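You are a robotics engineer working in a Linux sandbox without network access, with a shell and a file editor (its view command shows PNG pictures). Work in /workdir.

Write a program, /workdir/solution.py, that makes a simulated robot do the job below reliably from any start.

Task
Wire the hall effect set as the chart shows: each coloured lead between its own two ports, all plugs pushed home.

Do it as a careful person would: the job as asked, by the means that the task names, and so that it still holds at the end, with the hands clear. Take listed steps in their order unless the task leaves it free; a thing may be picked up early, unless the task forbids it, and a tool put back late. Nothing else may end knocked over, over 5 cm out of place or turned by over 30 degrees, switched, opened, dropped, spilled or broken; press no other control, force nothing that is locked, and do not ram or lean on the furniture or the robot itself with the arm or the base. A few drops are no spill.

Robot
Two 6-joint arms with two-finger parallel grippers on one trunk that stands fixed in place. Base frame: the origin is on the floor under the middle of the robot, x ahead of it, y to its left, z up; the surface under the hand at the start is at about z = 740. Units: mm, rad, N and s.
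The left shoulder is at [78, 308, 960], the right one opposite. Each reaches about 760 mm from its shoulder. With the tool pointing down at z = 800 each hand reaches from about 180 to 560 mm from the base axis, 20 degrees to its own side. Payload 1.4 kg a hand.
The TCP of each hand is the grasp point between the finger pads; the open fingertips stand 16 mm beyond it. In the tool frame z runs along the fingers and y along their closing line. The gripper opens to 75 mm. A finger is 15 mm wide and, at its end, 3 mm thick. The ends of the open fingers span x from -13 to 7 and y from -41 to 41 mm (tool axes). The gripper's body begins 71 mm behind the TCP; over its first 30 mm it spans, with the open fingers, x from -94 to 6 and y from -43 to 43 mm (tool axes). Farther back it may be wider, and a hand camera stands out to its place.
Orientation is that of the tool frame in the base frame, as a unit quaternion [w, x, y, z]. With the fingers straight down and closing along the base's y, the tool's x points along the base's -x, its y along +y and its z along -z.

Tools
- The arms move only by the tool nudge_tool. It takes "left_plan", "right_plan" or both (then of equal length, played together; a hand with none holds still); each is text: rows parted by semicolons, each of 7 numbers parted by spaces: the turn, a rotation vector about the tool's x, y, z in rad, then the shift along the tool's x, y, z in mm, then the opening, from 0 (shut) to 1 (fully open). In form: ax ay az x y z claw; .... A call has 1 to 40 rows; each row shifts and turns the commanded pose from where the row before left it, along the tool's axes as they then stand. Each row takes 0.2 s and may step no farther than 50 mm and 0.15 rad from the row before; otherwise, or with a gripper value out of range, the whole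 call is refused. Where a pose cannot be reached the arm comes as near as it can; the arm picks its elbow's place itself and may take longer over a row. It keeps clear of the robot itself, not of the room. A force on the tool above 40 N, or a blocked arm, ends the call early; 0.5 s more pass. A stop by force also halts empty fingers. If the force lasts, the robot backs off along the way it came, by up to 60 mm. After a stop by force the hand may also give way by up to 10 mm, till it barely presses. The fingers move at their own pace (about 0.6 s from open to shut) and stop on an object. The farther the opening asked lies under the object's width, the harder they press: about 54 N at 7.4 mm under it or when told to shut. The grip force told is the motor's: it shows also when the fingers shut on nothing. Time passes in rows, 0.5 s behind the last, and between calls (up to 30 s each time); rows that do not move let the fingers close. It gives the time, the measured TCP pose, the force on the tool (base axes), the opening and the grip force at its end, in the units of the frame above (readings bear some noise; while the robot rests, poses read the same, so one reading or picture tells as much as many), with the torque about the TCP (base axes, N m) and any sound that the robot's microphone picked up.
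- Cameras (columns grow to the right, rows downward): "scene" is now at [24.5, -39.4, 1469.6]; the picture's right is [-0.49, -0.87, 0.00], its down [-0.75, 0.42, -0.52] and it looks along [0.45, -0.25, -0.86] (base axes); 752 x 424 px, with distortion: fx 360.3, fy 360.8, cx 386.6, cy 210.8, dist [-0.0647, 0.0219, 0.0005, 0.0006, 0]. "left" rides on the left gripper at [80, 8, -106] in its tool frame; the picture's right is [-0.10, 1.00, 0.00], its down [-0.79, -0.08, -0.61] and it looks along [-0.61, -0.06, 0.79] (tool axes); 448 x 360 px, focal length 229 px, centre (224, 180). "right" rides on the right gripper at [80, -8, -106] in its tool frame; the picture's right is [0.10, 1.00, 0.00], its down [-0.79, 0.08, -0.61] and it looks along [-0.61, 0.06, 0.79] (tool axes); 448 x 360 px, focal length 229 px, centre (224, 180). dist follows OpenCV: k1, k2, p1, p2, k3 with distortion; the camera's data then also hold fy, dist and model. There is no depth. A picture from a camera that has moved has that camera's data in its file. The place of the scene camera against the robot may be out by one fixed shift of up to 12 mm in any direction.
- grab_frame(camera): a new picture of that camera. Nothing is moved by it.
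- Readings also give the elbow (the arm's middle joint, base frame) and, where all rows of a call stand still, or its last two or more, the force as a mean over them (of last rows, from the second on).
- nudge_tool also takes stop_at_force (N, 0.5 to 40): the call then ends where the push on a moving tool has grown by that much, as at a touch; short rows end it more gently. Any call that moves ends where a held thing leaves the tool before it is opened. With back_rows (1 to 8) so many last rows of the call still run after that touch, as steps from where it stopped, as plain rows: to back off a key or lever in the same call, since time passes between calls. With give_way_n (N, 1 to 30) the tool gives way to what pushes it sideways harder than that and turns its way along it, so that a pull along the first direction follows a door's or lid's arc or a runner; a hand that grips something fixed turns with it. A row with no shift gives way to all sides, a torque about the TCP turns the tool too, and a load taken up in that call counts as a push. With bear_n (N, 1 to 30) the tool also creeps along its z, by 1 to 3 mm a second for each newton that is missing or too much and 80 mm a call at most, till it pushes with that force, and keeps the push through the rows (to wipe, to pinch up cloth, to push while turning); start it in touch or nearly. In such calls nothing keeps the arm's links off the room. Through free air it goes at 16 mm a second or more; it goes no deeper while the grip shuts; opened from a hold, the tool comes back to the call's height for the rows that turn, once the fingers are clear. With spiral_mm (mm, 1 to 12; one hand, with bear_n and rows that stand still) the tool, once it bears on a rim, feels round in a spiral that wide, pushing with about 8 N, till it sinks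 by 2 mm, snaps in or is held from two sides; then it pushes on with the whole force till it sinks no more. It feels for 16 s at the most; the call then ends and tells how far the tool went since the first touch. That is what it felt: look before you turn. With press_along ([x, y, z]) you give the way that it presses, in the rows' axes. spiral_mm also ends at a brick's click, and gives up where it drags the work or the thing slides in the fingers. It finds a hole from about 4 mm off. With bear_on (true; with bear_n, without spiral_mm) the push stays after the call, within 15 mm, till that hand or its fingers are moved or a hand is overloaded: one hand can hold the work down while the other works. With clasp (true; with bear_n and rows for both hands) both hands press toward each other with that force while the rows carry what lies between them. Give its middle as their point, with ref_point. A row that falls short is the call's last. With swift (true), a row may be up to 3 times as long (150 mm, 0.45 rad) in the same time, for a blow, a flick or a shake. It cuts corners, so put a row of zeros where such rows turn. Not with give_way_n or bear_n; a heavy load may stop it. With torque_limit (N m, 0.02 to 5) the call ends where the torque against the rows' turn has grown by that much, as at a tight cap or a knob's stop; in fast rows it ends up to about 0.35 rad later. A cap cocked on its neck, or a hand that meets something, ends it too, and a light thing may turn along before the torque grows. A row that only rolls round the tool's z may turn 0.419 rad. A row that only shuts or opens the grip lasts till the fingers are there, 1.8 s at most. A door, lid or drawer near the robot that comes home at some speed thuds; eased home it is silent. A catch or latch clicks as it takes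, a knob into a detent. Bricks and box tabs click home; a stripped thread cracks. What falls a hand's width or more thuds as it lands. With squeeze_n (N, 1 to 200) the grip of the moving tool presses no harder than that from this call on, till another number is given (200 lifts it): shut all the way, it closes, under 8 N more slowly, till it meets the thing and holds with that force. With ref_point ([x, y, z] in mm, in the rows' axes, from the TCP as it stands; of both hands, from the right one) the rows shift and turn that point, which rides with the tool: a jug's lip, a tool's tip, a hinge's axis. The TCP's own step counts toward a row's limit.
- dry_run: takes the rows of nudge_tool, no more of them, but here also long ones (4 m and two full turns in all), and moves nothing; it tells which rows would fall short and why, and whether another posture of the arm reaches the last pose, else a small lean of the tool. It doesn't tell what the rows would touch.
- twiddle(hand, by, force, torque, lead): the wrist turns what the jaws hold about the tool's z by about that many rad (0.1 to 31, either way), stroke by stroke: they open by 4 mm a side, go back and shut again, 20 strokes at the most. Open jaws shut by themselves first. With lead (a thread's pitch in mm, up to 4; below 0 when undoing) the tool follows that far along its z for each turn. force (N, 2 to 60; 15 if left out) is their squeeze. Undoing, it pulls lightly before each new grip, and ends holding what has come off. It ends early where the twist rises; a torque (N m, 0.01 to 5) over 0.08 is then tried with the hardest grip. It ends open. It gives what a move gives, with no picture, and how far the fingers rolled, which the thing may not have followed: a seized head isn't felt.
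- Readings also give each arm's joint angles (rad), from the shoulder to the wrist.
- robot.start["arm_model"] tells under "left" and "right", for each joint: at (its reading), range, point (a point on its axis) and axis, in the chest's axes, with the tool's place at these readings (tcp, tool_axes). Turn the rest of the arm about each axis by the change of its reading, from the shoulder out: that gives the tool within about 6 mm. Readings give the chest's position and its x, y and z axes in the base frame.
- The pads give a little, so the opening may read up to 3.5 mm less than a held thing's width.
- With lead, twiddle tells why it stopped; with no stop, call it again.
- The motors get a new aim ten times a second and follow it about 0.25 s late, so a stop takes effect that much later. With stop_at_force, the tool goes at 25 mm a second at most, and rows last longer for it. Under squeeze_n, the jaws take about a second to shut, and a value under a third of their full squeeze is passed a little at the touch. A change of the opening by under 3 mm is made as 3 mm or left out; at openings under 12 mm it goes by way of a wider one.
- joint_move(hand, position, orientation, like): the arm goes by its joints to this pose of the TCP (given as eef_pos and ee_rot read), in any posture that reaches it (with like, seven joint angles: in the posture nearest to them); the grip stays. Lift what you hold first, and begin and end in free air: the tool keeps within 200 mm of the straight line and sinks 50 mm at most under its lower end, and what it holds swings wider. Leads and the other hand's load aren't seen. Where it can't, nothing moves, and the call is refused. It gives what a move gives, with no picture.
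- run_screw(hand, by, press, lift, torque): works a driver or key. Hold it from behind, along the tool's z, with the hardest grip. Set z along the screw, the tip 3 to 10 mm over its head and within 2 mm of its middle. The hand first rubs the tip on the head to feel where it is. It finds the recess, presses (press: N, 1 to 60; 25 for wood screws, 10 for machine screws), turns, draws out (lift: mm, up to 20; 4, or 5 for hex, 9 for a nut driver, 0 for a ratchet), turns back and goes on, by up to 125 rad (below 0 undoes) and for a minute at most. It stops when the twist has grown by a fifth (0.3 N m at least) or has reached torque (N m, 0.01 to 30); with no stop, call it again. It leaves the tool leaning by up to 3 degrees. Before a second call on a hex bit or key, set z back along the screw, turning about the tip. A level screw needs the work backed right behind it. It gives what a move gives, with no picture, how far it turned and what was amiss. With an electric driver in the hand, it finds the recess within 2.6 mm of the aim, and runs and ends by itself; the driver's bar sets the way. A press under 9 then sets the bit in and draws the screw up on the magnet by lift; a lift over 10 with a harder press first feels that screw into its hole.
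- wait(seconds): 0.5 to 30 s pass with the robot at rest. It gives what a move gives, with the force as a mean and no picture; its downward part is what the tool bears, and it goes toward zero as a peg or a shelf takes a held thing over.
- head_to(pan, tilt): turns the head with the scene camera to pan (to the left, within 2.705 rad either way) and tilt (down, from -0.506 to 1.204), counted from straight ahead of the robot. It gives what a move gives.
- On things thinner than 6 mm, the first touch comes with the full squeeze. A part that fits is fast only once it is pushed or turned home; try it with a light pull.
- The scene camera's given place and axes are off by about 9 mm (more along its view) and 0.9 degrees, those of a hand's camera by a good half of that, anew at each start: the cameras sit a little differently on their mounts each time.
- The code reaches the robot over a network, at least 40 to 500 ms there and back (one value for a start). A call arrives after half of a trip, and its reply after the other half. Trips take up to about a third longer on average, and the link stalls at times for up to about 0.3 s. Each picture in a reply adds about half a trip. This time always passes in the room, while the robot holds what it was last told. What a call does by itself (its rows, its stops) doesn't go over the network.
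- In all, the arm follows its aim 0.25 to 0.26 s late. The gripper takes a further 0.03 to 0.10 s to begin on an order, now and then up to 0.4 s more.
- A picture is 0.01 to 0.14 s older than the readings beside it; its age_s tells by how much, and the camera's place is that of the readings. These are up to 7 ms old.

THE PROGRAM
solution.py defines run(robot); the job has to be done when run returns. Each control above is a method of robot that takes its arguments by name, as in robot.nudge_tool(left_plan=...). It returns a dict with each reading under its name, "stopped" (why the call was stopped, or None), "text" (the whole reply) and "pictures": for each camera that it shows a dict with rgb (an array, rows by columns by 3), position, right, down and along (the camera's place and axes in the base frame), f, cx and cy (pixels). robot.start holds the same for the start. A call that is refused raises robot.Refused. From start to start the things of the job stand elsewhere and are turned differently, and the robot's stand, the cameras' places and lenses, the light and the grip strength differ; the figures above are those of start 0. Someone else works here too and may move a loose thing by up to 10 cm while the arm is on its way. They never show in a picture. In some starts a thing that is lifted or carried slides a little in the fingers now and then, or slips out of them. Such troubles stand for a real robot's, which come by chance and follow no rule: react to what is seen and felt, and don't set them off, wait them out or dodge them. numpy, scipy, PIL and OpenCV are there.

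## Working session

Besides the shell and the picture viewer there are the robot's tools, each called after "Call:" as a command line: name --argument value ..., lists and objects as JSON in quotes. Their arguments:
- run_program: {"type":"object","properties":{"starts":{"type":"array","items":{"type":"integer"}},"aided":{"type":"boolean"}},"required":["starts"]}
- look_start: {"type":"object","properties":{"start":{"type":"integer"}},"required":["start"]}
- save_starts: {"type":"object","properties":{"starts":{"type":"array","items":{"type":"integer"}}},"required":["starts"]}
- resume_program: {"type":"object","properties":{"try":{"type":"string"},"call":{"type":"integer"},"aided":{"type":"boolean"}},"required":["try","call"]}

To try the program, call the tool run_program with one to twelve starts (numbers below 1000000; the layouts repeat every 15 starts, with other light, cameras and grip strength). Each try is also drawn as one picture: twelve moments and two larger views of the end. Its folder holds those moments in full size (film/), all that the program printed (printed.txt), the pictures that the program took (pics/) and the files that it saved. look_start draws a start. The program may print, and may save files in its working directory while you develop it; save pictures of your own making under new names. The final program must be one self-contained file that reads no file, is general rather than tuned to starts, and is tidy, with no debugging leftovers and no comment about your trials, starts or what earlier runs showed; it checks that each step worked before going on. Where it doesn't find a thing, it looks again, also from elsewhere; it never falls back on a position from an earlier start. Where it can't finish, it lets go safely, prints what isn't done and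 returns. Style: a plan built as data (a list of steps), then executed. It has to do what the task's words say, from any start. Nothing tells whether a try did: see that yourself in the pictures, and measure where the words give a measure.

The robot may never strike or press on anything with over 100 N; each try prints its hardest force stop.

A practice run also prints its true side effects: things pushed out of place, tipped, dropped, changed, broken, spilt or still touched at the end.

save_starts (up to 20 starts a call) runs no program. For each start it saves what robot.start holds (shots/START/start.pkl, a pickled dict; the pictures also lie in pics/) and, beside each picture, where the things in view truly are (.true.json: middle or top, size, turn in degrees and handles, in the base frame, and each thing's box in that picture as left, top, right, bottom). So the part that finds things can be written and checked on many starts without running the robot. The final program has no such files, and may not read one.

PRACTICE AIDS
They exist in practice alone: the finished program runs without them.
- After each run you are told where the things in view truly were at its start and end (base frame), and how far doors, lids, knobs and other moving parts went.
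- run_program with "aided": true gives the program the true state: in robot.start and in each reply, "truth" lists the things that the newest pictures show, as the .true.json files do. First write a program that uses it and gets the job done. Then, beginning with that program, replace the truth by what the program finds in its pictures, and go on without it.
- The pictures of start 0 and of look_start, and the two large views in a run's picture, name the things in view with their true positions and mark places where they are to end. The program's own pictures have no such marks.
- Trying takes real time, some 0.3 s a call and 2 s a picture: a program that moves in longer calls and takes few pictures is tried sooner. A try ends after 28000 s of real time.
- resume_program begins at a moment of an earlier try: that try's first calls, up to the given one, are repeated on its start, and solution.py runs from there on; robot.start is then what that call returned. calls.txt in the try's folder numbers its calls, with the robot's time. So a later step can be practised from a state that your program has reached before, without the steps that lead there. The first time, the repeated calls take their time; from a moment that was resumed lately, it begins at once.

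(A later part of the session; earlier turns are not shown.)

```bash
cd /workdir && cat src/a_geometry.py src/b_view.py src/c_bench.py
```

```text
import copy
import itertools
import math

import cv2
import numpy as np
from scipy import ndimage
from scipy.optimize import least_squares

# ---------------------------------------------------------------- geometry


def turn(vector):
    """Rotation matrix of a rotation vector."""
    return cv2.Rodrigues(np.asarray(vector, float))[0]


def turn_vector(matrix):
    """Rotation vector of a rotation matrix (turns below half a circle)."""
    skew = np.array([matrix[2, 1] - matrix[1, 2], matrix[0, 2] - matrix[2, 0], matrix[1, 0] - matrix[0, 1]]) / 2
    size = np.linalg.norm(skew)
    return skew * (math.atan2(size, (np.trace(matrix) - 1) / 2) / size if size > 1e-12 else 1.0)


def pose(position, rotation=None):
    result = np.eye(4)
    result[:3, 3] = position
    if rotation is not None:
        result[:3, :3] = rotation
    return result


def inverse(frame):
    return pose(-frame[:3, :3].T @ frame[:3, 3], frame[:3, :3].T)


def apply(frame, points):
    return np.asarray(points, float) @ frame[:3, :3].T + frame[:3, 3]


def shifted(frame, shift):
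    return pose(frame[:3, 3] + shift, frame[:3, :3])


def small_pose(six):
    return pose(six[:3], turn(six[3:]))


def difference(to, start):
    """Shift and turn, in base axes, that lead from one pose to another."""
    return np.r_[to[:3, 3] - start[:3, 3], turn_vector(to[:3, :3] @ start[:3, :3].T)]


def between(start, to, share):
    step = difference(to, start) * share
    return pose(start[:3, 3] + step[:3], turn(step[3:]) @ start[:3, :3])


def unit(vector):
    return np.asarray(vector, float) / np.linalg.norm(vector)


def heading(yaw):
    return np.array([math.cos(yaw), math.sin(yaw), 0.0])


def wrap(angle):
    return (angle + math.pi) % (2 * math.pi) - math.pi


def hand_rotation(yaw, tilt):
    """Fingers down, leaning by tilt toward the heading yaw, and closing across it."""
    return turn([0, 0, yaw]) @ turn([0, -tilt, 0]) @ np.diag([-1.0, 1.0, -1.0])


def yaw_rotations(yaws):
    cos, sin, zero = np.cos(yaws), np.sin(yaws), np.zeros_like(yaws)
    return np.stack([cos, -sin, zero, sin, cos, zero, zero, zero, zero + 1], axis=-1).reshape(-1, 3, 3)


def grid(*axes):
    return np.stack(np.meshgrid(*axes, indexing="ij"), axis=-1).reshape(-1, len(axes))


def from_quaternion(quaternion):
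    w, *vector = unit(quaternion)
    size = np.linalg.norm(vector)
    return turn(np.array(vector) / max(size, 1e-12) * 2 * math.atan2(size, w))


def to_quaternion(matrix):
    vector = cv2.Rodrigues(matrix)[0].ravel()
    angle = np.linalg.norm(vector)
    return [math.cos(angle / 2), *(float(v) for v in vector / max(angle, 1e-12) * math.sin(angle / 2))]


# ---------------------------------------------------------------- pictures


def camera_pose(picture):
    u, _, vt = np.linalg.svd(np.array([picture["right"], picture["down"], picture["along"]], float).T)
    return pose(picture["position"], u @ vt)


class View:
    """A picture with the best known pose of its camera."""

    def __init__(self, picture, frame=None):
        self.rgb = np.asarray(picture["rgb"], np.float32)
        self.grey = self.rgb.mean(axis=2)
        self.frame = camera_pose(picture) if frame is None else frame
        self.focal = np.array([picture["f"], picture.get("fy", picture["f"])], float)
        self.centre = np.array([picture["cx"], picture["cy"]], float) - 0.5
        self.dist = np.array(picture.get("dist", np.zeros(5)), float)

    def moved(self, frame):
        """The same picture with another pose of its camera."""
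        other = copy.copy(self)
        other.frame = frame
        return other

    def distort(self, flat):
        k1, k2, p1, p2, k3 = self.dist
        x, y = flat[..., 0], flat[..., 1]
        r2 = np.minimum(x * x + y * y, 2.5)
        radial = 1 + r2 * (k1 + r2 * (k2 + r2 * k3))
        return np.stack([x * radial + 2 * p1 * x * y + p2 * (r2 + 2 * x * x),
                         y * radial + 2 * p2 * x * y + p1 * (r2 + 2 * y * y)], axis=-1)

    def project(self, points):
        local = apply(inverse(self.frame), points)
        flat = local[..., :2] / np.maximum(local[..., 2:], 1e-3)
        return (self.distort(flat) if self.dist.any() else flat) * self.focal + self.centre

    def rays(self, pixels):
        wanted = (np.asarray(pixels, float) - self.centre) / self.focal
        flat = wanted.copy()
        for _ in range(8 if self.dist.any() else 0):
            flat += wanted - self.distort(flat)
        return np.concatenate([flat, np.ones_like(flat[..., :1])], axis=-1) @ self.frame[:3, :3].T

    def on_plane(self, pixels, point, normal):
        rays, eye = self.rays(pixels), self.frame[:3, 3]
        return eye + rays * (np.dot(np.asarray(point) - eye, normal) / (rays @ np.asarray(normal, float)))[..., None]

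    def sees(self, pixels, margin=0):
        height, width = self.grey.shape
        return np.all((pixels >= margin) & (pixels <= np.array([width, height]) - 1 - margin), axis=-1)


def sample(image, pixels, outside=0.0):
    """Interpolated values of an image at an array of pixels."""
    flat = np.clip(pixels, -1e4, 1e4).astype(np.float32).reshape(-1, 2)
    block = np.resize(flat, (-(-len(flat) // 256), 256, 2))
    values = cv2.remap(image, block, None, cv2.INTER_LINEAR, borderMode=cv2.BORDER_CONSTANT, borderValue=[float(outside)] * 4)
    return values.reshape((-1,) + image.shape[2:])[:len(flat)].reshape(pixels.shape[:-1] + image.shape[2:])


def plane_grid(origin, across, down, columns, rows):
    """Points origin + column * across + row * down, as an array of rows by columns."""
    return origin + np.asarray(columns)[None, :, None] * across + np.asarray(rows)[:, None, None] * down


def peaks(score, least, apart):
    """Rows and columns of the local maxima above least, the best first."""
    found = np.argwhere((score == ndimage.maximum_filter(score, size=apart)) & (score > least))
    return found[np.argsort(-score[tuple(found.T)])]


def peak_offset(score, row, column):
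    """Where between the cells a maximum lies, as (rows, columns)."""
    offsets = []
    for line, at in ((score[:, column], row), (score[row], column)):
        bend = 2 * line[at] - line[at - 1] - line[at + 1] if 0 < at < len(line) - 1 else 0
        offsets.append((line[at + 1] - line[at - 1]) / (2 * bend) if bend > 1e-9 else 0.0)
    return np.array(offsets)


def correlate(image, pattern, mask, grain=1.0):
    """Normalised correlation with a pattern under a mask, at each place of the image."""
    mask = (mask / mask.sum()).astype(np.float32)
    pattern = pattern - (pattern * mask).sum()
    pattern = (pattern * mask / math.sqrt((pattern ** 2 * mask).sum())).astype(np.float32)
    image = image - image.mean()
    spread = cv2.filter2D(image * image, -1, mask) - cv2.filter2D(image, -1, mask) ** 2
    return cv2.filter2D(image, -1, pattern) / np.sqrt(np.maximum(spread, 0) + grain ** 2)


# ---------------------------------------------------------------- the set in pictures

# The bench frame has its origin on the table under the middle of the three boxes' fronts; x points into the boxes.
TABLE_HEIGHT, BOX_HEIGHT, BOX_DEPTH, ROW_END, PORT_HEIGHT = 740.0, 70.0, 100.0, 325.0, 35.0
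MAT_END, MAT_FRONT = 425.0, -335.0
PORT_NAMES = ["GUARD", "OUT+", "OUT-", "SHIELD", "1", "2", "3", "4", "PROBE", "HI", "LO", "FIELD"]
PORTS = np.array([[0, y, PORT_HEIGHT] for y in (290, 245, 200, 112.5, 67.5, 22.5, -22.5, -67.5, -112.5, -200, -245, -290)])
ON_STAGE = np.abs(PORTS[:, 1]) < 150          # light rings on the dark stage; the others are dark on cream
AHEAD, LEFT, UP = np.eye(3)


def level_pose(x, y, z, yaw):
    return pose([x, y, z], turn([0, 0, yaw]))


def box_probes():
    """Points on and around the three boxes, and how light each should look."""
    stage, sides = np.arange(-140, 141, 20.0), np.r_[np.arange(170, 321, 15.0), np.arange(-320, -169, 15.0)]
    patches = [(grid([5, 50, 95], stage[np.abs(stage) > 45], [BOX_HEIGHT]), -0.8),
               (grid([0], stage, [6, 20]), -1.0),
               (grid([5, 13, 55], sides, [BOX_HEIGHT]), 1.2),
               (grid([25, 45, 75, 95], [-320, -170, 170, 320], [BOX_HEIGHT]), 1.2),
               (grid([0], sides, [8, 20, 64]), 0.2),
               (grid([-7], stage, [0]), -0.1),
               (grid([106], sides, [BOX_HEIGHT]), 0.0),
               (grid([5, 25, 45, 75, 95], [-330, 330], [BOX_HEIGHT]), 0.0),
               (grid([25, 45, 75], [-160, -150, 150, 160], [BOX_HEIGHT]), -0.3)]
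    return np.vstack([points for points, _ in patches]), np.concatenate([[light] * len(points) for points, light in patches])


def find_bench(view, near=None):
    """The bench frame in the frame of a scene picture, and how well the boxes fit there (1 at best)."""
    probes, lights = box_probes()
    lights = unit(lights - lights.mean())
    steps = np.linspace(-1, 1, 5)
    tries = grid(np.arange(400, 701, 20.0), np.arange(-260, 261, 20.0), np.arange(-0.3, 0.31, 0.075))
    if near is not None:
        tries = np.r_[near[:2, 3], math.atan2(near[1, 0], near[0, 0])] + grid(steps * 20, steps * 20, steps * 0.03)
    for blur, span in ((5, 14.0), (3, 6.0), (1.7, 2.5), (1.3, 1.0), (1.3, 0.0)):
        points = probes @ yaw_rotations(tries[:, 2]).transpose(0, 2, 1) + np.c_[tries[:, :2], [TABLE_HEIGHT] * len(tries)][:, None]
        values = sample(cv2.GaussianBlur(view.grey, (0, 0), blur), view.project(points), view.grey.mean())
        scores = values @ lights / (values.std(axis=1) * math.sqrt(len(lights)) + 30)
        x, y, yaw = tries[scores.argmax()]
        tries = grid(x + steps * span, y + steps * span, yaw + steps * span / 250)
    return level_pose(x, y, TABLE_HEIGHT, yaw), scores.max()


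def socket_pattern(on_stage, scale):
    """How a socket looks at so many cells a millimetre, and the cells that count."""
    steps = np.arange(-int(10.5 * scale), int(10.5 * scale) + 1) / scale
    radius = np.hypot(*np.meshgrid(steps, steps))
    ring, hole = (1 / (1 + np.exp((radius - size) / 0.45)) for size in (7.0, 2.5))
    return ring - hole if on_stage else -ring, radius < 10


def socket_candidates(view):
    """Pixels that look like sockets, each with whether it is of the stage's kind."""
    face = plane_grid(UP * PORT_HEIGHT, -LEFT, -UP, np.arange(-400, 400.0), np.arange(-75, 75.0))
    pixels = view.project(face)
    image = sample(view.grey, pixels)
    found = []
    for on_stage in (False, True):
        score = correlate(image, *socket_pattern(on_stage, 1), grain=4.0)
        found += [(pixels[row, column], on_stage) for row, column in peaks(score, 0.7, 9)[:14]]
    return found


def locate_socket(view, pixel, on_stage, hidden):
    """The exact pixel of a socket near a pixel, or None where it is not seen whole."""
    steps = np.arange(-42, 43) / 3
    middle = view.on_plane(pixel, np.zeros(3), AHEAD)
    pixels = view.project(plane_grid(middle, -LEFT, -UP, steps, steps))
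    rim = pixels[18:67:4, 18:67:4]
    if not view.sees(rim).all() or sample(hidden, rim, 1.0).mean() > 0.04:
        return None
    score = correlate(sample(view.grey, pixels), *socket_pattern(on_stage, 3), grain=4.0)[33:52, 33:52]
    row, column = np.unravel_index(score.argmax(), score.shape)
    down, right = (np.array([row, column]) + peak_offset(score, row, column) - 9) / 3
    return view.project(middle - UP * down - LEFT * right) if score.max() > 0.8 else None


def find_sockets(view, hidden, ports, doubt):
    """Pixels of those of the ports that a hand's picture shows, if its camera is turned by up to doubt rad."""
    found = socket_candidates(view)
    if not found or not ports:
        return {}
    eye, ports = view.frame[:3, 3], np.array(ports)
    seen = view.rays(np.array([pixel for pixel, _ in found]))
    seen /= np.linalg.norm(seen, axis=1, keepdims=True)
    distance = np.linalg.norm(PORTS[ports] - eye, axis=1)
    wanted = (PORTS[ports] - eye) / distance[:, None]
    alike = np.array([[on_stage == ON_STAGE[port] for port in ports] for _, on_stage in found])
    pairs = np.argwhere(alike & (np.linalg.norm(seen[:, None] - wanted, axis=2) < doubt))
    best, matches, twist = 0.0, [], np.eye(3)
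    for (a, i), (b, j) in itertools.combinations_with_replacement(pairs.tolist(), 2):
        if (a == b) != (i == j):
            continue
        u, _, vt = np.linalg.svd(wanted[[i, j]].T @ seen[[a, b]] + 1e-3 * np.eye(3))
        rotation = u @ np.diag([1, 1, np.linalg.det(u @ vt)]) @ vt
        misses = np.where(alike, np.linalg.norm((seen @ rotation.T)[:, None] - wanted, axis=2) * distance, 99)
        near = np.flatnonzero(misses.min(axis=0) < 4 + 30 * doubt)
        score = np.sum(1 - misses.min(axis=0)[near] / 25) - 0.8 * (np.linalg.norm(turn_vector(rotation)) / doubt) ** 2
        if score > best:
            best, matches, twist = score, [(ports[k], found[misses[:, k].argmin()][0]) for k in near], rotation
    turned = view.moved(pose(eye, twist @ view.frame[:3, :3]))
    exact = {int(port): locate_socket(turned, pixel, ON_STAGE[port], hidden) for port, pixel in matches}
    return {port: pixel for port, pixel in exact.items() if pixel is not None}


# A finger as convex parts; each point is tool x, distance out from the pad, tool z.
FINGER_TIP = np.array([6.0, 1.2, 16.0])
FINGER_END = np.array([[6, 0, 16], [6, 2.4, 16], [-5, 0, 16], [-5, 2.4, 16], [-29, 0, -12], [-29, 6, -12], [6, 0, -12], [6, 7, -12.0]])
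FINGER_ROOT = np.array([[-29, 0, -12], [-29, 6, -12], [6, 0, -12], [6, 7, -12], [7, 24, -53], [6, 25, -64], [6, 0, -64], [-66, 0, -64.0]])
PALM = grid([-94.0, 6], [-43.0, 43], [-101.0, -62])


def on_finger(points, opening, way):
    """Points of the finger model in the tool frame; way is 1 or -1, the finger's side."""
    return (points + LEFT * opening / 2) * [1, way, 1]


def outline_mask(view, parts, scale=1, corner=(0, 0), size=None):
    """Where convex parts cover the picture, or a window of it drawn scale times as fine."""
    mask = np.zeros(size or view.grey.shape, np.uint8)
    for points in parts:
        pixels = np.clip((view.project(points) - corner + 0.5) * scale - 0.5, -5e3, 5e3)
        cv2.fillConvexPoly(mask, cv2.convexHull(np.round(pixels * 16).astype(np.int32)), 1, shift=4)
    return mask.astype(np.float32)


def hand_mask(view, opening):
    """Where the gripper hides the picture; the view's frame is the camera's pose on the tool."""
    fingers = [on_finger(part, opening, way) for part in (FINGER_END, FINGER_ROOT) for way in (-1, 1)]
    return outline_mask(view, fingers + [PALM])


def find_fingertips(view, opening, reach):
    """Pixels of the fingertips that stand out clearly; the view's frame is the camera's pose on the tool."""
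    tips = {}
    for way in (-1, 1):
        expected = view.project(on_finger(FINGER_TIP, opening, way))
        column, row = np.round(expected).astype(int)
        shape = outline_mask(view, [on_finger(FINGER_END, opening, way)], 4, (column - 9, row - 5), (80, 76))
        shape = cv2.GaussianBlur(cv2.resize(shape, (19, 20), interpolation=cv2.INTER_AREA), (0, 0), 0.6)
        window = np.log(view.grey[row - 5 - reach:row + 15 + reach, column - 9 - reach:column + 10 + reach] + 25)
        score = cv2.matchTemplate(window, -shape, cv2.TM_CCOEFF_NORMED)
        down, right = np.unravel_index(score.argmax(), score.shape)
        if score.max() > 0.9 and 0 < min(down, right) and max(down, right) < 2 * reach:
            tips[way] = expected + (np.array([down, right]) + peak_offset(score, down, right) - reach)[::-1]
    return tips
```

```bash
cd /workdir && cat src/d_plugs.py; cat sm.sh
```

```text
# ---------------------------------------------------------------- leads and plugs in pictures

# A plug's frame has its origin in the middle of the sleeve and its x axis toward the pin.
SLEEVE_RADIUS, SLEEVE_END, PIN_TIP, BOOT_END = 5.5, 15.0, 31.0, -25.0
HUES = {"red": (2, 0.95), "yellow": (50, 1.0), "green": (132, 0.48), "blue": (-138, 0.78)}   # degrees, strength
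COLOURS = [*HUES, "white", "black"]


def plain_ground(rgb, mask, window):
    """The colour of the plain surface that fills most of the mask, with its shading but without thin things on it."""
    overall = np.median(rgb[mask] if mask.any() else rgb.reshape(-1, 3), axis=0)
    local = cv2.medianBlur(np.where(mask[..., None], rgb, overall).astype(np.uint8), window).astype(np.float32)
    return np.maximum(cv2.blur(local, (window // 3, window // 3)), 0.3 * overall + 1).astype(np.float32)


def colour_shares(rgb, ground):
    """For each lead colour, how much of each pixel has it (0 to 1), against a grey ground."""
    ratio = rgb / ground
    light = ratio.mean(axis=-1)
    a, b = ratio[..., 0] - (ratio[..., 1] + ratio[..., 2]) / 2, (ratio[..., 1] - ratio[..., 2]) * 0.866
    shares = {}
    for colour, (hue, strength) in HUES.items():
        cos, sin = math.cos(math.radians(hue)), math.sin(math.radians(hue))
        off = np.maximum(np.abs(b * cos - a * sin) - 0.04, 0)
        shares[colour] = (a * cos + b * sin - 1.7 * off - 0.08) / (0.7 * strength)
    tint = np.hypot(a, b)
    brightest = np.clip(255 / ground.mean(axis=-1) - 1, 0.18, 0.6)
    shares["white"] = (ratio.min(axis=-1) - 1.05) / (0.65 * brightest) - np.maximum(tint - 0.25 * light, 0) * 4
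    shares["black"] = (0.72 - light) / 0.32 - np.maximum(tint - 0.1, 0) * 6
    return {colour: np.clip(share, 0, 1).astype(np.float32) for colour, share in shares.items()}


def table_shares(view, window, hidden=0.0):
    """The colour shares of what lies on the table in front of the boxes; not a number elsewhere."""
    boxes = outline_mask(view, [grid([-1, BOX_DEPTH], [-ROW_END, ROW_END], [0, BOX_HEIGHT])])
    rows, columns = np.indices(view.grey.shape)
    rays = view.rays(np.stack([columns, rows], axis=-1))
    reach = view.frame[0, 3] + rays[..., 0] * view.frame[2, 3] / np.maximum(-rays[..., 2], 1e-3)
    on_table = (rays[..., 2] < -0.1) & (reach < BOX_DEPTH) & (boxes + hidden == 0)
    shares = colour_shares(view.rgb, plain_ground(view.rgb, on_table, window))
    return {colour: np.where(on_table, share, np.nan) for colour, share in shares.items()}


def read_chart(view):
    """The two ports of each colour, from the row of twelve dots on the chart behind the boxes; None if it is unclear."""
    slots = np.array([0, 1, 2, 4, 5, 6, 7, 8, 9, 11, 12, 13.0])
    sheet = sample(view.rgb, view.project(plane_grid(np.array([220.0, 330, 380]), -LEFT, -UP, np.arange(0, 660, 2.0), np.arange(0, 310, 2.0))))
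    middle = sheet[30:130, 90:240].reshape(-1, 3)
    paper = np.median(middle[middle.sum(axis=1) >= np.median(middle.sum(axis=1))], axis=0)
    shares = colour_shares(sheet, np.broadcast_to(paper + 1, sheet.shape))
    inked = [colour for colour in COLOURS if colour != "white"]
    dots = np.stack([cv2.GaussianBlur(shares[colour], (0, 0), 2.0) for colour in inked], axis=-1)
    spots = np.vstack([peaks(dots[..., k], 0.3, 7)[:10, ::-1] for k in range(len(inked))]).astype(float)
    lines = [a + (slots - first)[:, None] * (b - a) / apart
             for a, b in itertools.permutations(spots, 2) for apart in range(4, 14)
             if 12 < (b[0] - a[0]) / apart < 20 and abs(b[1] - a[1]) < 0.12 * (b[0] - a[0])
             for first in slots if first + apart in slots]
    if not lines:
        return None
    values = np.stack([sample(dots[..., k].copy(), np.array(lines)) for k in range(len(inked))], axis=-1)
    best = values[np.sort(values, axis=1)[:, -2:].sum(axis=(1, 2)).argmax()]
    names = [inked[ink.argmax()] if ink.max() > 0.3 else "white" for ink in best]
    chart = {colour: [port for port, name in enumerate(names) if name == colour] for colour in COLOURS}
    return chart if all(len(ports) == 2 for ports in chart.values()) else None


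def plug_probes(eyes, slack):
    """Points inside and outside a plug's outline, in its frame, for cameras at eyes (in that frame).

    Gives the points (cameras by points by 3) and, for each, its part of the outline and its sign.
    """
    distance = np.linalg.norm(eyes, axis=1, keepdims=True)
    across = np.linalg.norm(eyes[:, 1:], axis=1, keepdims=True)
    toward = eyes * [0, 1, 1] / across
    side = np.cross([1.0, 0, 0], toward)
    stretch = slack * distance / across
    behind = np.where(eyes[:, :1] < 0, 1.0, -1.0)
    points, parts, signs = [], [], []

    def add(part, sign, along, aside, raised=0.0):
        points.append(np.array([1.0, 0, 0]) * along + side * aside + toward * raised)
        parts.append(part)
        signs.append(sign)

    for way in (-1, 1):
        for along in (-12, -6, 0, 6, 12):
            add("side", 1, along, way * (SLEEVE_RADIUS - slack))
            add("side", -1, along, way * (SLEEVE_RADIUS + slack))
            add("core", 1, along, way * 1.5)
        for aside in (2.6, 3.6):
            rim = behind * math.sqrt(SLEEVE_RADIUS ** 2 - aside ** 2)
            add("front", 1, SLEEVE_END - stretch, way * aside, rim)
            add("front", -1, SLEEVE_END + stretch, way * aside, rim)
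        for along in (20, 26):
            add("ahead", -1, along + stretch, way * 3.2, behind * 4)
        for along, radius in ((-19, 3.9), (-23, 3.1)):
            add("boot", 1, along, way * max(radius - slack, 0))
            add("boot", -1, along, way * (radius + slack), -behind * 2)
    for along in (36, 42):
        add("ahead", -1, along + stretch, 0)
    for along in (-27, -31):
        add("cord", 1, along, 0)
    return np.stack(points, axis=1), np.array(parts), np.array(signs)


PART_WEIGHTS = {"side": 0.3, "core": 0.22, "front": 0.2, "boot": 0.16, "cord": 0.12, "ahead": 0.25}


def plug_scores(view, share, origins, rotations, slack):
    """How well plugs at these poses fit a colour's share of the picture; 1 is a perfect fit."""
    eyes = np.einsum("nij,ni->nj", rotations, view.frame[:3, 3] - origins)
    probes, parts, signs = plug_probes(eyes, slack)
    values = sample(share, view.project(origins[:, None] + probes @ rotations.transpose(0, 2, 1)), np.nan)
    values = np.where(np.isnan(values), 0.3, values)
    weights = np.array([sign * PART_WEIGHTS[part] / np.sum((parts == part) & (signs == sign))
                        for part, sign in zip(parts, signs)])
    return values @ weights


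class Plug:
    """A plug as seen lying on the table."""

    def __init__(self, colour, position, yaw, score=1.0):
        self.colour, self.position, self.yaw, self.score = colour, np.asarray(position, float), wrap(yaw), score
        self.frame = level_pose(*position, yaw)

    def __repr__(self):
        return f"{self.colour} plug at {self.position[0]:.0f}, {self.position[1]:.0f}, turned {math.degrees(self.yaw):.0f}"


def fit_lying_plug(view, share, colour, position, yaws, span):
    """The best fitting plug within span mm of a position, from rough to fine."""
    pixel = np.linalg.norm(position - view.frame[:3, 3]) / view.focal[0]
    steps = np.linspace(-1, 1, 5)
    for fine in (0, 1, 2, 3):
        slack = max(0.9 * pixel, (2.6, 1.8, 1.2, 0.9)[fine])
        tries = grid(steps * span, steps * span * (0.6 if fine else 0.5), yaws)
        rotations = yaw_rotations(tries[:, 2])
        origins = position + rotations[:, :, 0] * tries[:, :1] + rotations[:, :, 1] * tries[:, 1:2]
        scores = plug_scores(view, share, origins, rotations, slack)
        best = scores.argmax()
        position, yaw = origins[best], tries[best, 2]
        yaws, span = yaw + steps * (0.16, 0.08, 0.04, 0.0)[fine], (3.6, 1.8, 0.9, 0.0)[fine]
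    score = plug_scores(view, share, position[None], yaw_rotations(np.array([yaw])), max(1.2 * pixel, 1.8))[0]
    return Plug(colour, position, yaw, float(score))


def find_plugs(view, share, colour, area, most=6):
    """Plugs of one colour that lie in an area (a grid of points 1 mm apart), the best fit first."""
    flat = np.nan_to_num(sample(share, view.project(area)))
    disc = cv2.getStructuringElement(cv2.MORPH_ELLIPSE, (11, 11)).astype(np.float32)
    thick = cv2.filter2D(flat, -1, disc / disc.sum())
    stout = cv2.GaussianBlur(np.maximum(thick - 0.45, 0), (0, 0), 5) * (thick > 0.45)
    stout *= cv2.blur(flat, (41, 41)) < 0.7
    plugs = []
    for row, column in peaks(stout, 0.02, 13)[:most]:
        plugs.append(fit_lying_plug(view, share, colour, area[row, column], np.radians(np.arange(0, 360, 12.0)), 7.0))
    kept = []
    for plug in sorted(plugs, key=lambda p: -p.score):
        offsets = [yaw_rotations(np.array([k.yaw]))[0].T @ (plug.position - k.position) for k in kept]
        if plug.score > 0.3 and all(abs(o[0]) > 30 or abs(o[1]) > 8 for o in offsets):
            kept.append(plug)
    return kept


def table_area(x_from, x_to, y_from, y_to):
    """Points 1 mm apart at the height of a lying plug's axis."""
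    return plane_grid(UP * SLEEVE_RADIUS, LEFT, AHEAD, np.arange(y_from, y_to), np.arange(x_from, x_to))


def clutter(view, shares, plug, points):
    """How much of other things lies at points around a plug (given in its frame)."""
    pixels = view.project(apply(plug.frame, points))
    others = np.max([np.nan_to_num(sample(share, pixels)) for colour, share in shares.items() if colour != plug.colour], axis=0)
    own = np.nan_to_num(sample(shares[plug.colour], pixels)) * (np.abs(points[..., 1]) > 12.5)
    return np.clip(np.maximum(others, own) * 2 - 0.5, 0, 1)


class Survey:
    """What a scene picture shows of the leads."""

    def __init__(self, view):
        self.view, self.shares = view, table_shares(view, 15)
        pixels = view.project(table_area(-340, 0, -420, 420)[::4, ::4])
        self.maps = {colour: np.nan_to_num(sample(cv2.dilate(np.nan_to_num(share), np.ones((2, 2))), pixels)) > 0.45
                     for colour, share in self.shares.items()}

    def plugs(self, colour):
        """The loose plugs of a colour, the surest first; white ones count only within the mat's white border."""
        side, front = (MAT_END - 12, MAT_FRONT + 12) if colour == "white" else (MAT_END + 50, MAT_FRONT)
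        found = find_plugs(self.view, self.shares[colour], colour, table_area(front, 60, -side, side), 10)
        return [plug for plug in found if plug.score > 0.5 and (plug.position[0] < -20 or abs(plug.position[1]) > ROW_END)]

    def is_filled(self, port, colour):
        """Whether the boot and cord of a plug of this colour stand out of a port."""
        points = PORTS[port] + grid([-36, -40, -44, -48], np.arange(-5, 6.0), [-1]).reshape(4, -1, 3)
        return np.nan_to_num(sample(self.shares[colour], self.view.project(points))).max(axis=1).mean() > 0.4

    def touches(self, colour, others):
        near = ndimage.binary_dilation(self.maps[colour], iterations=2)
        return any((near & self.maps[other])[4:-8].sum() > 1 for other in others)

    def crowding(self, colour, points):
        """How thickly the other leads lie about these points of the table."""
        others = np.any([cells for name, cells in self.maps.items() if name != colour], axis=0).astype(np.float32)
        return sample(cv2.GaussianBlur(others, (0, 0), 3.2), (points[..., 1::-1] + [420, 340]) / 4, 1.0)
#!/bin/bash
# summary of runs: troubles only
for r in runs/$1_*; do echo "== $r: picks $(grep -c '] pick' $r/printed.txt) lifts $(grep -c '] lift_out' $r/printed.txt) tries $(grep -c '  try ' $r/printed.txt) in $(grep -c ' IN$' $r/printed.txt)"; grep -v -E '^\[|^    try|^    home.*[0-9!b] *$|^ *$' $r/printed.txt | cut -c1-170 | tail -${2:-14}; done
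```

Call:
run_program --starts '[2,3,4,5,6,7,8,9,10,11]' --aided true

```text
start 2: the program ran to its end; ended at 712 s after 447 calls; force stops 2, the hardest at 40 N; side effects: none; picture: runs/016_start2/film.png
truly, at the start (base frame, mm): blue lead middle [269.0, 215.0, 742.0]; blue plug middle [370.0, 283.0, 745.0], turned -77.0 degrees; blue plug middle [390.0, 200.0, 745.0], turned -77.0 degrees; red lead middle [337.0, 72.0, 743.0]; red plug middle [436.0, 144.0, 745.0], turned -72.0 degrees; red plug middle [459.0, 64.0, 745.0], turned -79.0 degrees; white lead middle [366.0, 59.0, 743.0]; white plug middle [481.0, 103.0, 745.0], turned -90.0 degrees; white plug middle [480.0, 17.0, 745.0], turned -85.0 degrees; black lead middle [385.0, -69.0, 743.0]; black plug middle [494.0, -15.0, 745.0], turned -84.0 degrees; black plug middle [503.0, -99.0, 745.0], turned -84.0 degrees; yellow lead middle [309.0, -154.0, 743.0]; yellow plug middle [431.0, -154.0, 745.0], turned -110.0 degrees; yellow plug middle [402.0, -233.0, 745.0], turned -110.0 degrees; green lead middle [321.0, -292.0, 743.0]
truly, at the end (base frame, mm): blue lead middle [498.0, -174.0, 776.0]; blue plug middle [545.0, -161.0, 752.0], turned -94.0 degrees; blue plug middle [543.0, -78.0, 776.0], turned -90.0 degrees; red lead middle [505.0, 175.0, 758.0]; red plug middle [543.0, 235.0, 776.0], turned -90.0 degrees; red plug middle [543.0, 58.0, 776.0], turned -90.0 degrees; white lead middle [506.0, -237.0, 757.0]; white plug middle [543.0, -123.0, 776.0], turned -90.0 degrees; white plug middle [543.0, -300.0, 776.0], turned -90.0 degrees; black lead middle [522.0, 115.0, 761.0]; black plug middle [543.0, -32.0, 776.0], turned -90.0 degrees; black plug middle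 [543.0, 190.0, 776.0], turned -90.0 degrees; yellow lead middle [519.0, -125.0, 773.0]; yellow plug middle [543.0, -210.0, 776.0], turned -90.0 degrees; yellow plug middle [543.0, 12.0, 776.0], turned -89.0 degrees; green lead middle [409.0, 122.0, 749.0]
          
                                                                                          
                                                                                          
                                                                                          
                                                                                          
                                                                                          
                                                                                          
                                                                                          
                                                                                          
                                                                                          
                                                                                          
                                                                                          
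                                                                                          
                                                                                          
                                                                                          
                                                                                          
                                                                                          
                                                                                          
                                                                                          
                                                                                          
                                                                                          
                                                                                          
                                                                                          
                                                                                          
                                                                                          
                                                                                          
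                                                                                          
                                                                                          
FILLED 11 seen 10 unseated {10}

start 3: the program ran to its end; ended at 636 s after 387 calls; force stops 1, the hardest at 40 N; side effects: none; picture: runs/016_start3/film.png
truly, at the start (base frame, mm): blue lead middle [238.0, 185.0, 741.0]; blue plug middle [329.0, 267.0, 745.0], turned -68.0 degrees; blue plug middle [360.0, 189.0, 745.0], turned -68.0 degrees; red lead middle [347.0, 86.0, 743.0]; red plug middle [460.0, 133.0, 745.0], turned -88.0 degrees; red plug middle [463.0, 48.0, 745.0], turned -88.0 degrees; white lead middle [318.0, -42.0, 743.0]; white plug middle [436.0, 4.0, 745.0], turned -85.0 degrees; white plug middle [428.0, -80.0, 745.0], turned -87.0 degrees; black lead middle [357.0, -64.0, 743.0]; black plug middle [478.0, -45.0, 745.0], turned -102.0 degrees; black plug middle [459.0, -129.0, 745.0], turned -98.0 degrees; yellow lead middle [329.0, -241.0, 743.0]; yellow plug middle [440.0, -190.0, 745.0], turned -86.0 degrees; yellow plug middle [447.0, -275.0, 745.0], turned -86.0 degrees; green lead middle [337.0, -288.0, 743.0]
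truly, at the end (base frame, mm): blue lead middle [437.0, -172.0, 764.0]; blue plug middle [542.0, -255.0, 775.0], turned 91.0 degrees; blue plug middle [543.0, -78.0, 776.0], turned -90.0 degrees; red lead middle [436.0, 147.0, 758.0]; red plug middle [543.0, 235.0, 776.0], turned -90.0 degrees; red plug middle [543.0, 57.0, 776.0], turned -90.0 degrees; white lead middle [505.0, -237.0, 764.0]; white plug middle [543.0, -300.0, 776.0], turned 90.0 degrees; white plug middle [543.0, -123.0, 776.0], turned 90.0 degrees; black lead middle [457.0, 81.0, 770.0]; black plug middle [543.0, -33.0, 776.0], turned -90.0 degrees; black plug middle [543.0, 190.0, 776.0], turned -90.0 degrees; yellow lead middle [443.0, -99.0, 758.0]; yellow plug middle [543.0, 12.0, 776.0], turned -90.0 degrees; yellow plug middle [543.0, -210.0, 776.0], turned -90.0 degrees; green lead middle [503.0, 225.0, 780.0]
          
                                                                                          
                                                                                          
                                                                                          
                                                                                          
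                                                                                          
                                                                                          
                                                                                          
                                                                                          
                                                                                          
                                                                                          
                                                                                          
                                                                                          
                                                                                          
                                                                                          
                                                                                          
                                                                                          
                                                                                          
                                                                                          
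                                                                                          
                                                                                          
                                                                                          
                                                                                          
                                                                                          
                                                                                          
                                                                                          
                                                                                          
                                                                                          
FILLED 12 seen 7 unseated set()

start 4: the program ran to its end; ended at 949 s after 563 calls; force stops 1, the hardest at 40 N; side effects: none; picture: runs/016_start4/film.png
truly, at the start (base frame, mm): blue lead middle [286.0, 178.0, 743.0]; blue plug middle [386.0, 239.0, 745.0], turned -79.0 degrees; blue plug middle [413.0, 157.0, 745.0], turned -83.0 degrees; red lead middle [288.0, 158.0, 743.0]; red plug middle [407.0, 188.0, 745.0], turned -96.0 degrees; red plug middle [397.0, 104.0, 745.0], turned -97.0 degrees; white lead middle [302.0, -41.0, 743.0]; white plug middle [379.0, 54.0, 745.0], turned -59.0 degrees; white plug middle [422.0, -20.0, 745.0], turned -59.0 degrees; black lead middle [303.0, -154.0, 743.0]; black plug middle [411.0, -97.0, 745.0], turned -83.0 degrees; black plug middle [422.0, -182.0, 745.0], turned -84.0 degrees; yellow lead middle [254.0, -212.0, 744.0]; yellow plug middle [376.0, -225.0, 745.0], turned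 -115.0 degrees; yellow plug middle [338.0, -301.0, 745.0], turned -117.0 degrees; green lead middle [310.0, -406.0, 743.0]
truly, at the end (base frame, mm): blue lead middle [458.0, -240.0, 762.0]; blue plug middle [493.0, -128.0, 776.0], turned -90.0 degrees; blue plug middle [493.0, -305.0, 776.0], turned -90.0 degrees; red lead middle [396.0, 72.0, 767.0]; red plug middle [493.0, 7.0, 776.0], turned 90.0 degrees; red plug middle [493.0, 185.0, 776.0], turned -90.0 degrees; white lead middle [389.0, -272.0, 765.0]; white plug middle [493.0, -350.0, 776.0], turned 90.0 degrees; white plug middle [493.0, -173.0, 776.0], turned -90.0 degrees; black lead middle [443.0, 5.0, 771.0]; black plug middle [493.0, -83.0, 776.0], turned -90.0 degrees; black plug middle [493.0, 140.0, 776.0], turned -89.0 degrees; yellow lead middle [416.0, -148.0, 769.0]; yellow plug middle [493.0, -260.0, 776.0], turned -90.0 degrees; yellow plug middle [493.0, -38.0, 776.0], turned -90.0 degrees; green lead middle [416.0, 140.0, 779.0]
         
                                                                                          
                                                                                          
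                                                                                          
                                                                                          
                                                                                          
                                                                                          
                                                                                          
                                                                                          
                                                                                          
                                                                                          
                                                                                          
                                                                                          
                                                                                          
                                                                                          
                                                                                          
                                                                                          
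                                                                                          
                                                                                          
                                                                                          
                                                                                          
                                                                                          
                                                                                          
                                                                                          
                                                                                          
                                                                                          
                                                                                          
                                                                                          
FILLED 12 seen 12 unseated set()

start 5: the program ran to its end; ended at 707 s after 459 calls; force stops 1, the hardest at 40 N; side effects: none; picture: runs/016_start5/film.png
truly, at the start (base frame, mm): blue lead middle [289.0, 232.0, 743.0]; blue plug middle [400.0, 283.0, 745.0], turned -86.0 degrees; blue plug middle [406.0, 198.0, 745.0], turned -86.0 degrees; red lead middle [384.0, 87.0, 743.0]; red plug middle [494.0, 139.0, 745.0], turned -85.0 degrees; red plug middle [501.0, 54.0, 745.0], turned -85.0 degrees; white lead middle [329.0, -9.0, 743.0]; white plug middle [447.0, 21.0, 745.0], turned -96.0 degrees; white plug middle [438.0, -63.0, 745.0], turned -96.0 degrees; black lead middle [368.0, -184.0, 743.0]; black plug middle [487.0, -153.0, 745.0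], turned -96.0 degrees; black plug middle [478.0, -239.0, 745.0], turned -96.0 degrees; yellow lead middle [283.0, -214.0, 743.0]; yellow plug middle [404.0, -196.0, 745.0], turned -102.0 degrees; yellow plug middle [386.0, -279.0, 745.0], turned -102.0 degrees; green lead middle [331.0, -481.0, 743.0]
truly, at the end (base frame, mm): blue lead middle [436.0, -267.0, 760.0]; blue plug middle [543.0, -355.0, 776.0], turned 90.0 degrees; blue plug middle [543.0, -178.0, 776.0], turned 90.0 degrees; red lead middle [436.0, 47.0, 758.0]; red plug middle [542.0, 135.0, 776.0], turned -90.0 degrees; red plug middle [543.0, -43.0, 776.0], turned -90.0 degrees; white lead middle [436.0, -309.0, 755.0]; white plug middle [541.0, -223.0, 776.0], turned -90.0 degrees; white plug middle [543.0, -400.0, 776.0], turned -90.0 degrees; black lead middle [448.0, -23.0, 765.0]; black plug middle [543.0, -133.0, 776.0], turned -90.0 degrees; black plug middle [543.0, 90.0, 776.0], turned -90.0 degrees; yellow lead middle [442.0, -196.0, 761.0]; yellow plug middle [543.0, -88.0, 776.0], turned -90.0 degrees; yellow plug middle [543.0, -310.0, 776.0], turned -90.0 degrees; green lead middle [440.0, 83.0, 773.0]
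         
                                                                                          
                                                                                          
                                                                                          
                                                                                          
                                                                                          
                                                                                          
                                                                                          
                                                                                          
                                                                                          
                                                                                          
                                                                                          
                                                                                          
                                                                                          
                                                                                          
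                                                                                          
                                                                                          
                                                                                          
                                                                                          
                                                                                          
                                                                                          
                                                                                          
                                                                                          
                                                                                          
                                                                                          
                                                                                          
                                                                                          
                                                                                          
FILLED 12 seen 12 unseated set()

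start 6: the program ran to its end; ended at 610 s after 406 calls; force stops 2, the hardest at 50 N; side effects: none; picture: runs/016_start6/film.png
truly, at the start (base frame, mm): blue lead middle [305.0, 314.0, 741.0]; blue plug middle [425.0, 287.0, 745.0], turned -124.0 degrees; blue plug middle [379.0, 218.0, 745.0], turned -120.0 degrees; red lead middle [329.0, 182.0, 743.0]; red plug middle [451.0, 176.0, 745.0], turned -112.0 degrees; red plug middle [417.0, 98.0, 745.0], turned -113.0 degrees; white lead middle [322.0, 11.0, 743.0]; white plug middle [441.0, 38.0, 745.0], turned -97.0 degrees; white plug middle [430.0, -46.0, 745.0], turned -97.0 degrees; black lead middle [316.0, -164.0, 743.0]; black plug middle [432.0, -124.0, 745.0], turned -91.0 degrees; black plug middle [430.0, -209.0, 745.0], turned -91.0 degrees; yellow lead middle [273.0, -330.0, 743.0]; yellow plug middle [390.0, -293.0, 745.0], turned -93.0 degrees; yellow plug middle [386.0, -378.0, 745.0], turned -93.0 degrees; green lead middle [363.0, -535.0, 743.0]
truly, at the end (base frame, mm): blue lead middle [424.0, -287.0, 772.0]; blue plug middle [493.0, -178.0, 776.0], turned -90.0 degrees; blue plug middle [493.0, -355.0, 775.0], turned -90.0 degrees; red lead middle [389.0, 38.0, 764.0]; red plug middle [493.0, -43.0, 776.0], turned 91.0 degrees; red plug middle [493.0, 135.0, 776.0], turned -90.0 degrees; white lead middle [412.0, -307.0, 765.0]; white plug middle [493.0, -400.0, 776.0], turned 90.0 degrees; white plug middle [493.0, -223.0, 776.0], turned -90.0 degrees; black lead middle [418.0, -21.0, 761.0]; black plug middle [493.0, -132.0, 776.0], turned -90.0 degrees; black plug middle [493.0, 90.0, 776.0], turned -90.0 degrees; yellow lead middle [394.0, -205.0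, 756.0]; yellow plug middle [493.0, -88.0, 776.0], turned -90.0 degrees; yellow plug middle [493.0, -310.0, 776.0], turned -90.0 degrees; green lead middle [407.0, 94.0, 762.0]
         
                                                                                          
                                                                                          
                                                                                          
                                                                                          
                                                                                          
                                                                                          
                                                                                          
                                                                                          
                                                                                          
                                                                                          
                                                                                          
                                                                                          
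                                                                                          
                                                                                          
                                                                                          
                                                                                          
                                                                                          
                                                                                          
                                                                                          
                                                                                          
                                                                                          
                                                                                          
                                                                                          
                                                                                          
                                                                                          
                                                                                          
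                                                                                          
FILLED 12 seen 12 unseated set()

start 7: the program ran to its end; ended at 687 s after 447 calls; force stops 0; side effects: none; picture: runs/016_start7/film.png
truly, at the start (base frame, mm): blue lead middle [279.0, 204.0, 742.0]; blue plug middle [399.0, 251.0, 745.0], turned -81.0 degrees; blue plug middle [388.0, 168.0, 745.0], turned -89.0 degrees; red lead middle [281.0, 96.0, 743.0]; red plug middle [398.0, 115.0, 745.0], turned -101.0 degrees; red plug middle [389.0, 35.0, 745.0], turned -101.0 degrees; white lead middle [327.0, -113.0, 743.0]; white plug middle [400.0, -14.0, 745.0], turned -58.0 degrees; white plug middle [446.0, -88.0, 745.0], turned -57.0 degrees; black lead middle [316.0, -195.0, 743.0]; black plug middle [430.0, -159.0, 745.0], turned -94.0 degrees; black plug middle [430.0, -235.0, 745.0], turned -90.0 degrees; yellow lead middle [387.0, -378.0, 743.0]; yellow plug middle [461.0, -281.0, 745.0], turned -58.0 degrees; yellow plug middle [507.0, -353.0, 745.0], turned -58.0 degrees; green lead middle [382.0, -553.0, 743.0]
truly, at the end (base frame, mm): blue lead middle [478.0, -301.0, 768.0]; blue plug middle [543.0, -178.0, 776.0], turned -90.0 degrees; blue plug middle [543.0, -355.0, 776.0], turned -89.0 degrees; red lead middle [437.0, 43.0, 766.0]; red plug middle [543.0, -43.0, 776.0], turned 90.0 degrees; red plug middle [543.0, 135.0, 776.0], turned -90.0 degrees; white lead middle [437.0, -316.0, 765.0]; white plug middle [543.0, -400.0, 776.0], turned 90.0 degrees; white plug middle [543.0, -223.0, 776.0], turned -90.0 degrees; black lead middle [443.0, -25.0, 761.0]; black plug middle [543.0, 90.0, 776.0], turned -90.0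 degrees; black plug middle [543.0, -133.0, 776.0], turned -90.0 degrees; yellow lead middle [443.0, -200.0, 762.0]; yellow plug middle [543.0, -88.0, 776.0], turned -89.0 degrees; yellow plug middle [543.0, -310.0, 776.0], turned -90.0 degrees; green lead middle [438.0, 99.0, 762.0]
         
                                                                                          
                                                                                          
                                                                                          
                                                                                          
                                                                                          
                                                                                          
                                                                                          
                                                                                          
                                                                                          
                                                                                          
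                                                                                          
                                                                                          
                                                                                          
                                                                                          
                                                                                          
                                                                                          
                                                                                          
                                                                                          
                                                                                          
                                                                                          
                                                                                          
                                                                                          
                                                                                          
                                                                                          
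                                                                                          
                                                                                          
                                                                                          
FILLED 12 seen 12 unseated set()

start 8: the program ran to its end; ended at 776 s after 502 calls; force stops 11, the hardest at 40 N; side effects: none; picture: runs/016_start8/film.png
truly, at the start (base frame, mm): blue lead middle [336.0, 244.0, 744.0]; blue plug middle [427.0, 331.0, 745.0], turned -65.0 degrees; blue plug middle [455.0, 248.0, 746.0], turned -64.0 degrees; red lead middle [386.0, 180.0, 743.0]; red plug middle [508.0, 211.0, 745.0], turned -94.0 degrees; red plug middle [492.0, 128.0, 745.0], turned -95.0 degrees; white lead middle [354.0, 108.0, 743.0]; white plug middle [471.0, 74.0, 745.0], turned -125.0 degrees; white plug middle [422.0, 6.0, 745.0], turned -126.0 degrees; black lead middle [379.0, -113.0, 743.0]; black plug middle [492.0, -65.0, 745.0], turned -87.0 degrees; black plug middle [496.0, -150.0, 745.0], turned -87.0 degrees; yellow lead middle [261.0, -199.0, 743.0]; yellow plug middle [372.0, -146.0, 746.0], turned -86.0 degrees; yellow plug middle [378.0, -235.0, 745.0], turned -86.0 degrees; green lead middle [319.0, -302.0, 743.0]
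truly, at the end (base frame, mm): blue lead middle [439.0, -207.0, 755.0]; blue plug middle [543.0, -128.0, 776.0], turned -90.0 degrees; blue plug middle [543.0, -305.0, 776.0], turned -90.0 degrees; red lead middle [424.0, 178.0, 750.0]; red plug middle [523.0, 170.0, 746.0], turned -109.0 degrees; red plug middle [542.0, 185.0, 776.0], turned -90.0 degrees; white lead middle [474.0, -274.0, 766.0]; white plug middle [543.0, -173.0, 776.0], turned -90.0 degrees; white plug middle [519.0, -364.0, 747.0], turned 54.0 degrees; black lead middle [463.0, 40.0, 769.0]; black plug middle [543.0, -83.0, 776.0], turned -90.0 degrees; black plug middle [543.0, 140.0, 776.0], turned -90.0 degrees; yellow lead middle [454.0, -143.0, 774.0]; yellow plug middle [543.0, -38.0, 776.0], turned 91.0 degrees; yellow plug middle [543.0, -260.0, 776.0], turned 90.0 degrees; green lead middle [506.0, 140.0, 797.0]
          
                                                                                          
                                                                                          
                                                                                          
                                                                                          
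                                                                                          
                                                                                          
                                                                                          
                                                                                          
                                                                                          
                                                                                          
                                                                                          
                                                                                          
                                                                                          
                                                                                          
                                                                                          
                                                                                          
                                                                                          
                                                                                          
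                                                                                          
                                                                                          
                                                                                          
                                                                                          
                                                                                          
                                                                                          
                                                                                          
                                                                                          
                                                                                          
FILLED 11 seen 10 unseated {11}

start 9: the program ran to its end; ended at 1368 s after 784 calls; force stops 0; side effects: none; picture: runs/016_start9/film.png
truly, at the start (base frame, mm): blue lead middle [322.0, 158.0, 743.0]; blue plug middle [443.0, 170.0, 745.0], turned -105.0 degrees; blue plug middle [422.0, 88.0, 745.0], turned -105.0 degrees; red lead middle [327.0, 26.0, 743.0]; red plug middle [445.0, 35.0, 745.0], turned -106.0 degrees; red plug middle [427.0, -51.0, 745.0], turned -108.0 degrees; white lead middle [374.0, -60.0, 743.0]; white plug middle [483.0, -8.0, 745.0], turned -90.0 degrees; white plug middle [492.0, -93.0, 745.0], turned -86.0 degrees; black lead middle [307.0, -151.0, 743.0]; black plug middle [428.0, -139.0, 745.0], turned -105.0 degrees; black plug middle [406.0, -222.0, 745.0], turned -105.0 degrees; yellow lead middle [259.0, -248.0, 743.0]; yellow plug middle [362.0, -181.0, 746.0], turned -77.0 degrees;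 yellow plug middle [380.0, -264.0, 745.0], turned -77.0 degrees; green lead middle [308.0, -372.0, 743.0]
truly, at the end (base frame, mm): blue lead middle [508.0, -244.0, 779.0]; blue plug middle [543.0, -178.0, 776.0], turned -90.0 degrees; blue plug middle [539.0, -355.0, 776.0], turned 87.0 degrees; red lead middle [436.0, 45.0, 757.0]; red plug middle [543.0, 135.0, 776.0], turned -90.0 degrees; red plug middle [543.0, -43.0, 776.0], turned -90.0 degrees; white lead middle [525.0, -325.0, 764.0]; white plug middle [543.0, -400.0, 776.0], turned -92.0 degrees; white plug middle [543.0, -223.0, 776.0], turned -90.0 degrees; black lead middle [421.0, -135.0, 751.0]; black plug middle [481.0, -203.0, 747.0], turned -145.0 degrees; black plug middle [543.0, -133.0, 776.0], turned -90.0 degrees; yellow lead middle [443.0, -199.0, 758.0]; yellow plug middle [543.0, -87.0, 776.0], turned -91.0 degrees; yellow plug middle [543.0, -310.0, 776.0], turned -90.0 degrees; green lead middle [467.0, 105.0, 776.0]
          
                                                                                          
                                                                                          
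                                                                                          
                                                                                          
                                                                                          
                                                                                          
                                                                                          
                                                                                          
                                                                                          
                                                                                          
                                                                                          
                                                                                          
                                                                                          
                                                                                          
                                                                                          
                                                                                          
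                                                                                          
                                                                                          
                                                                                          
                                                                                          
                                                                                          
                                                                                          
                                                                                          
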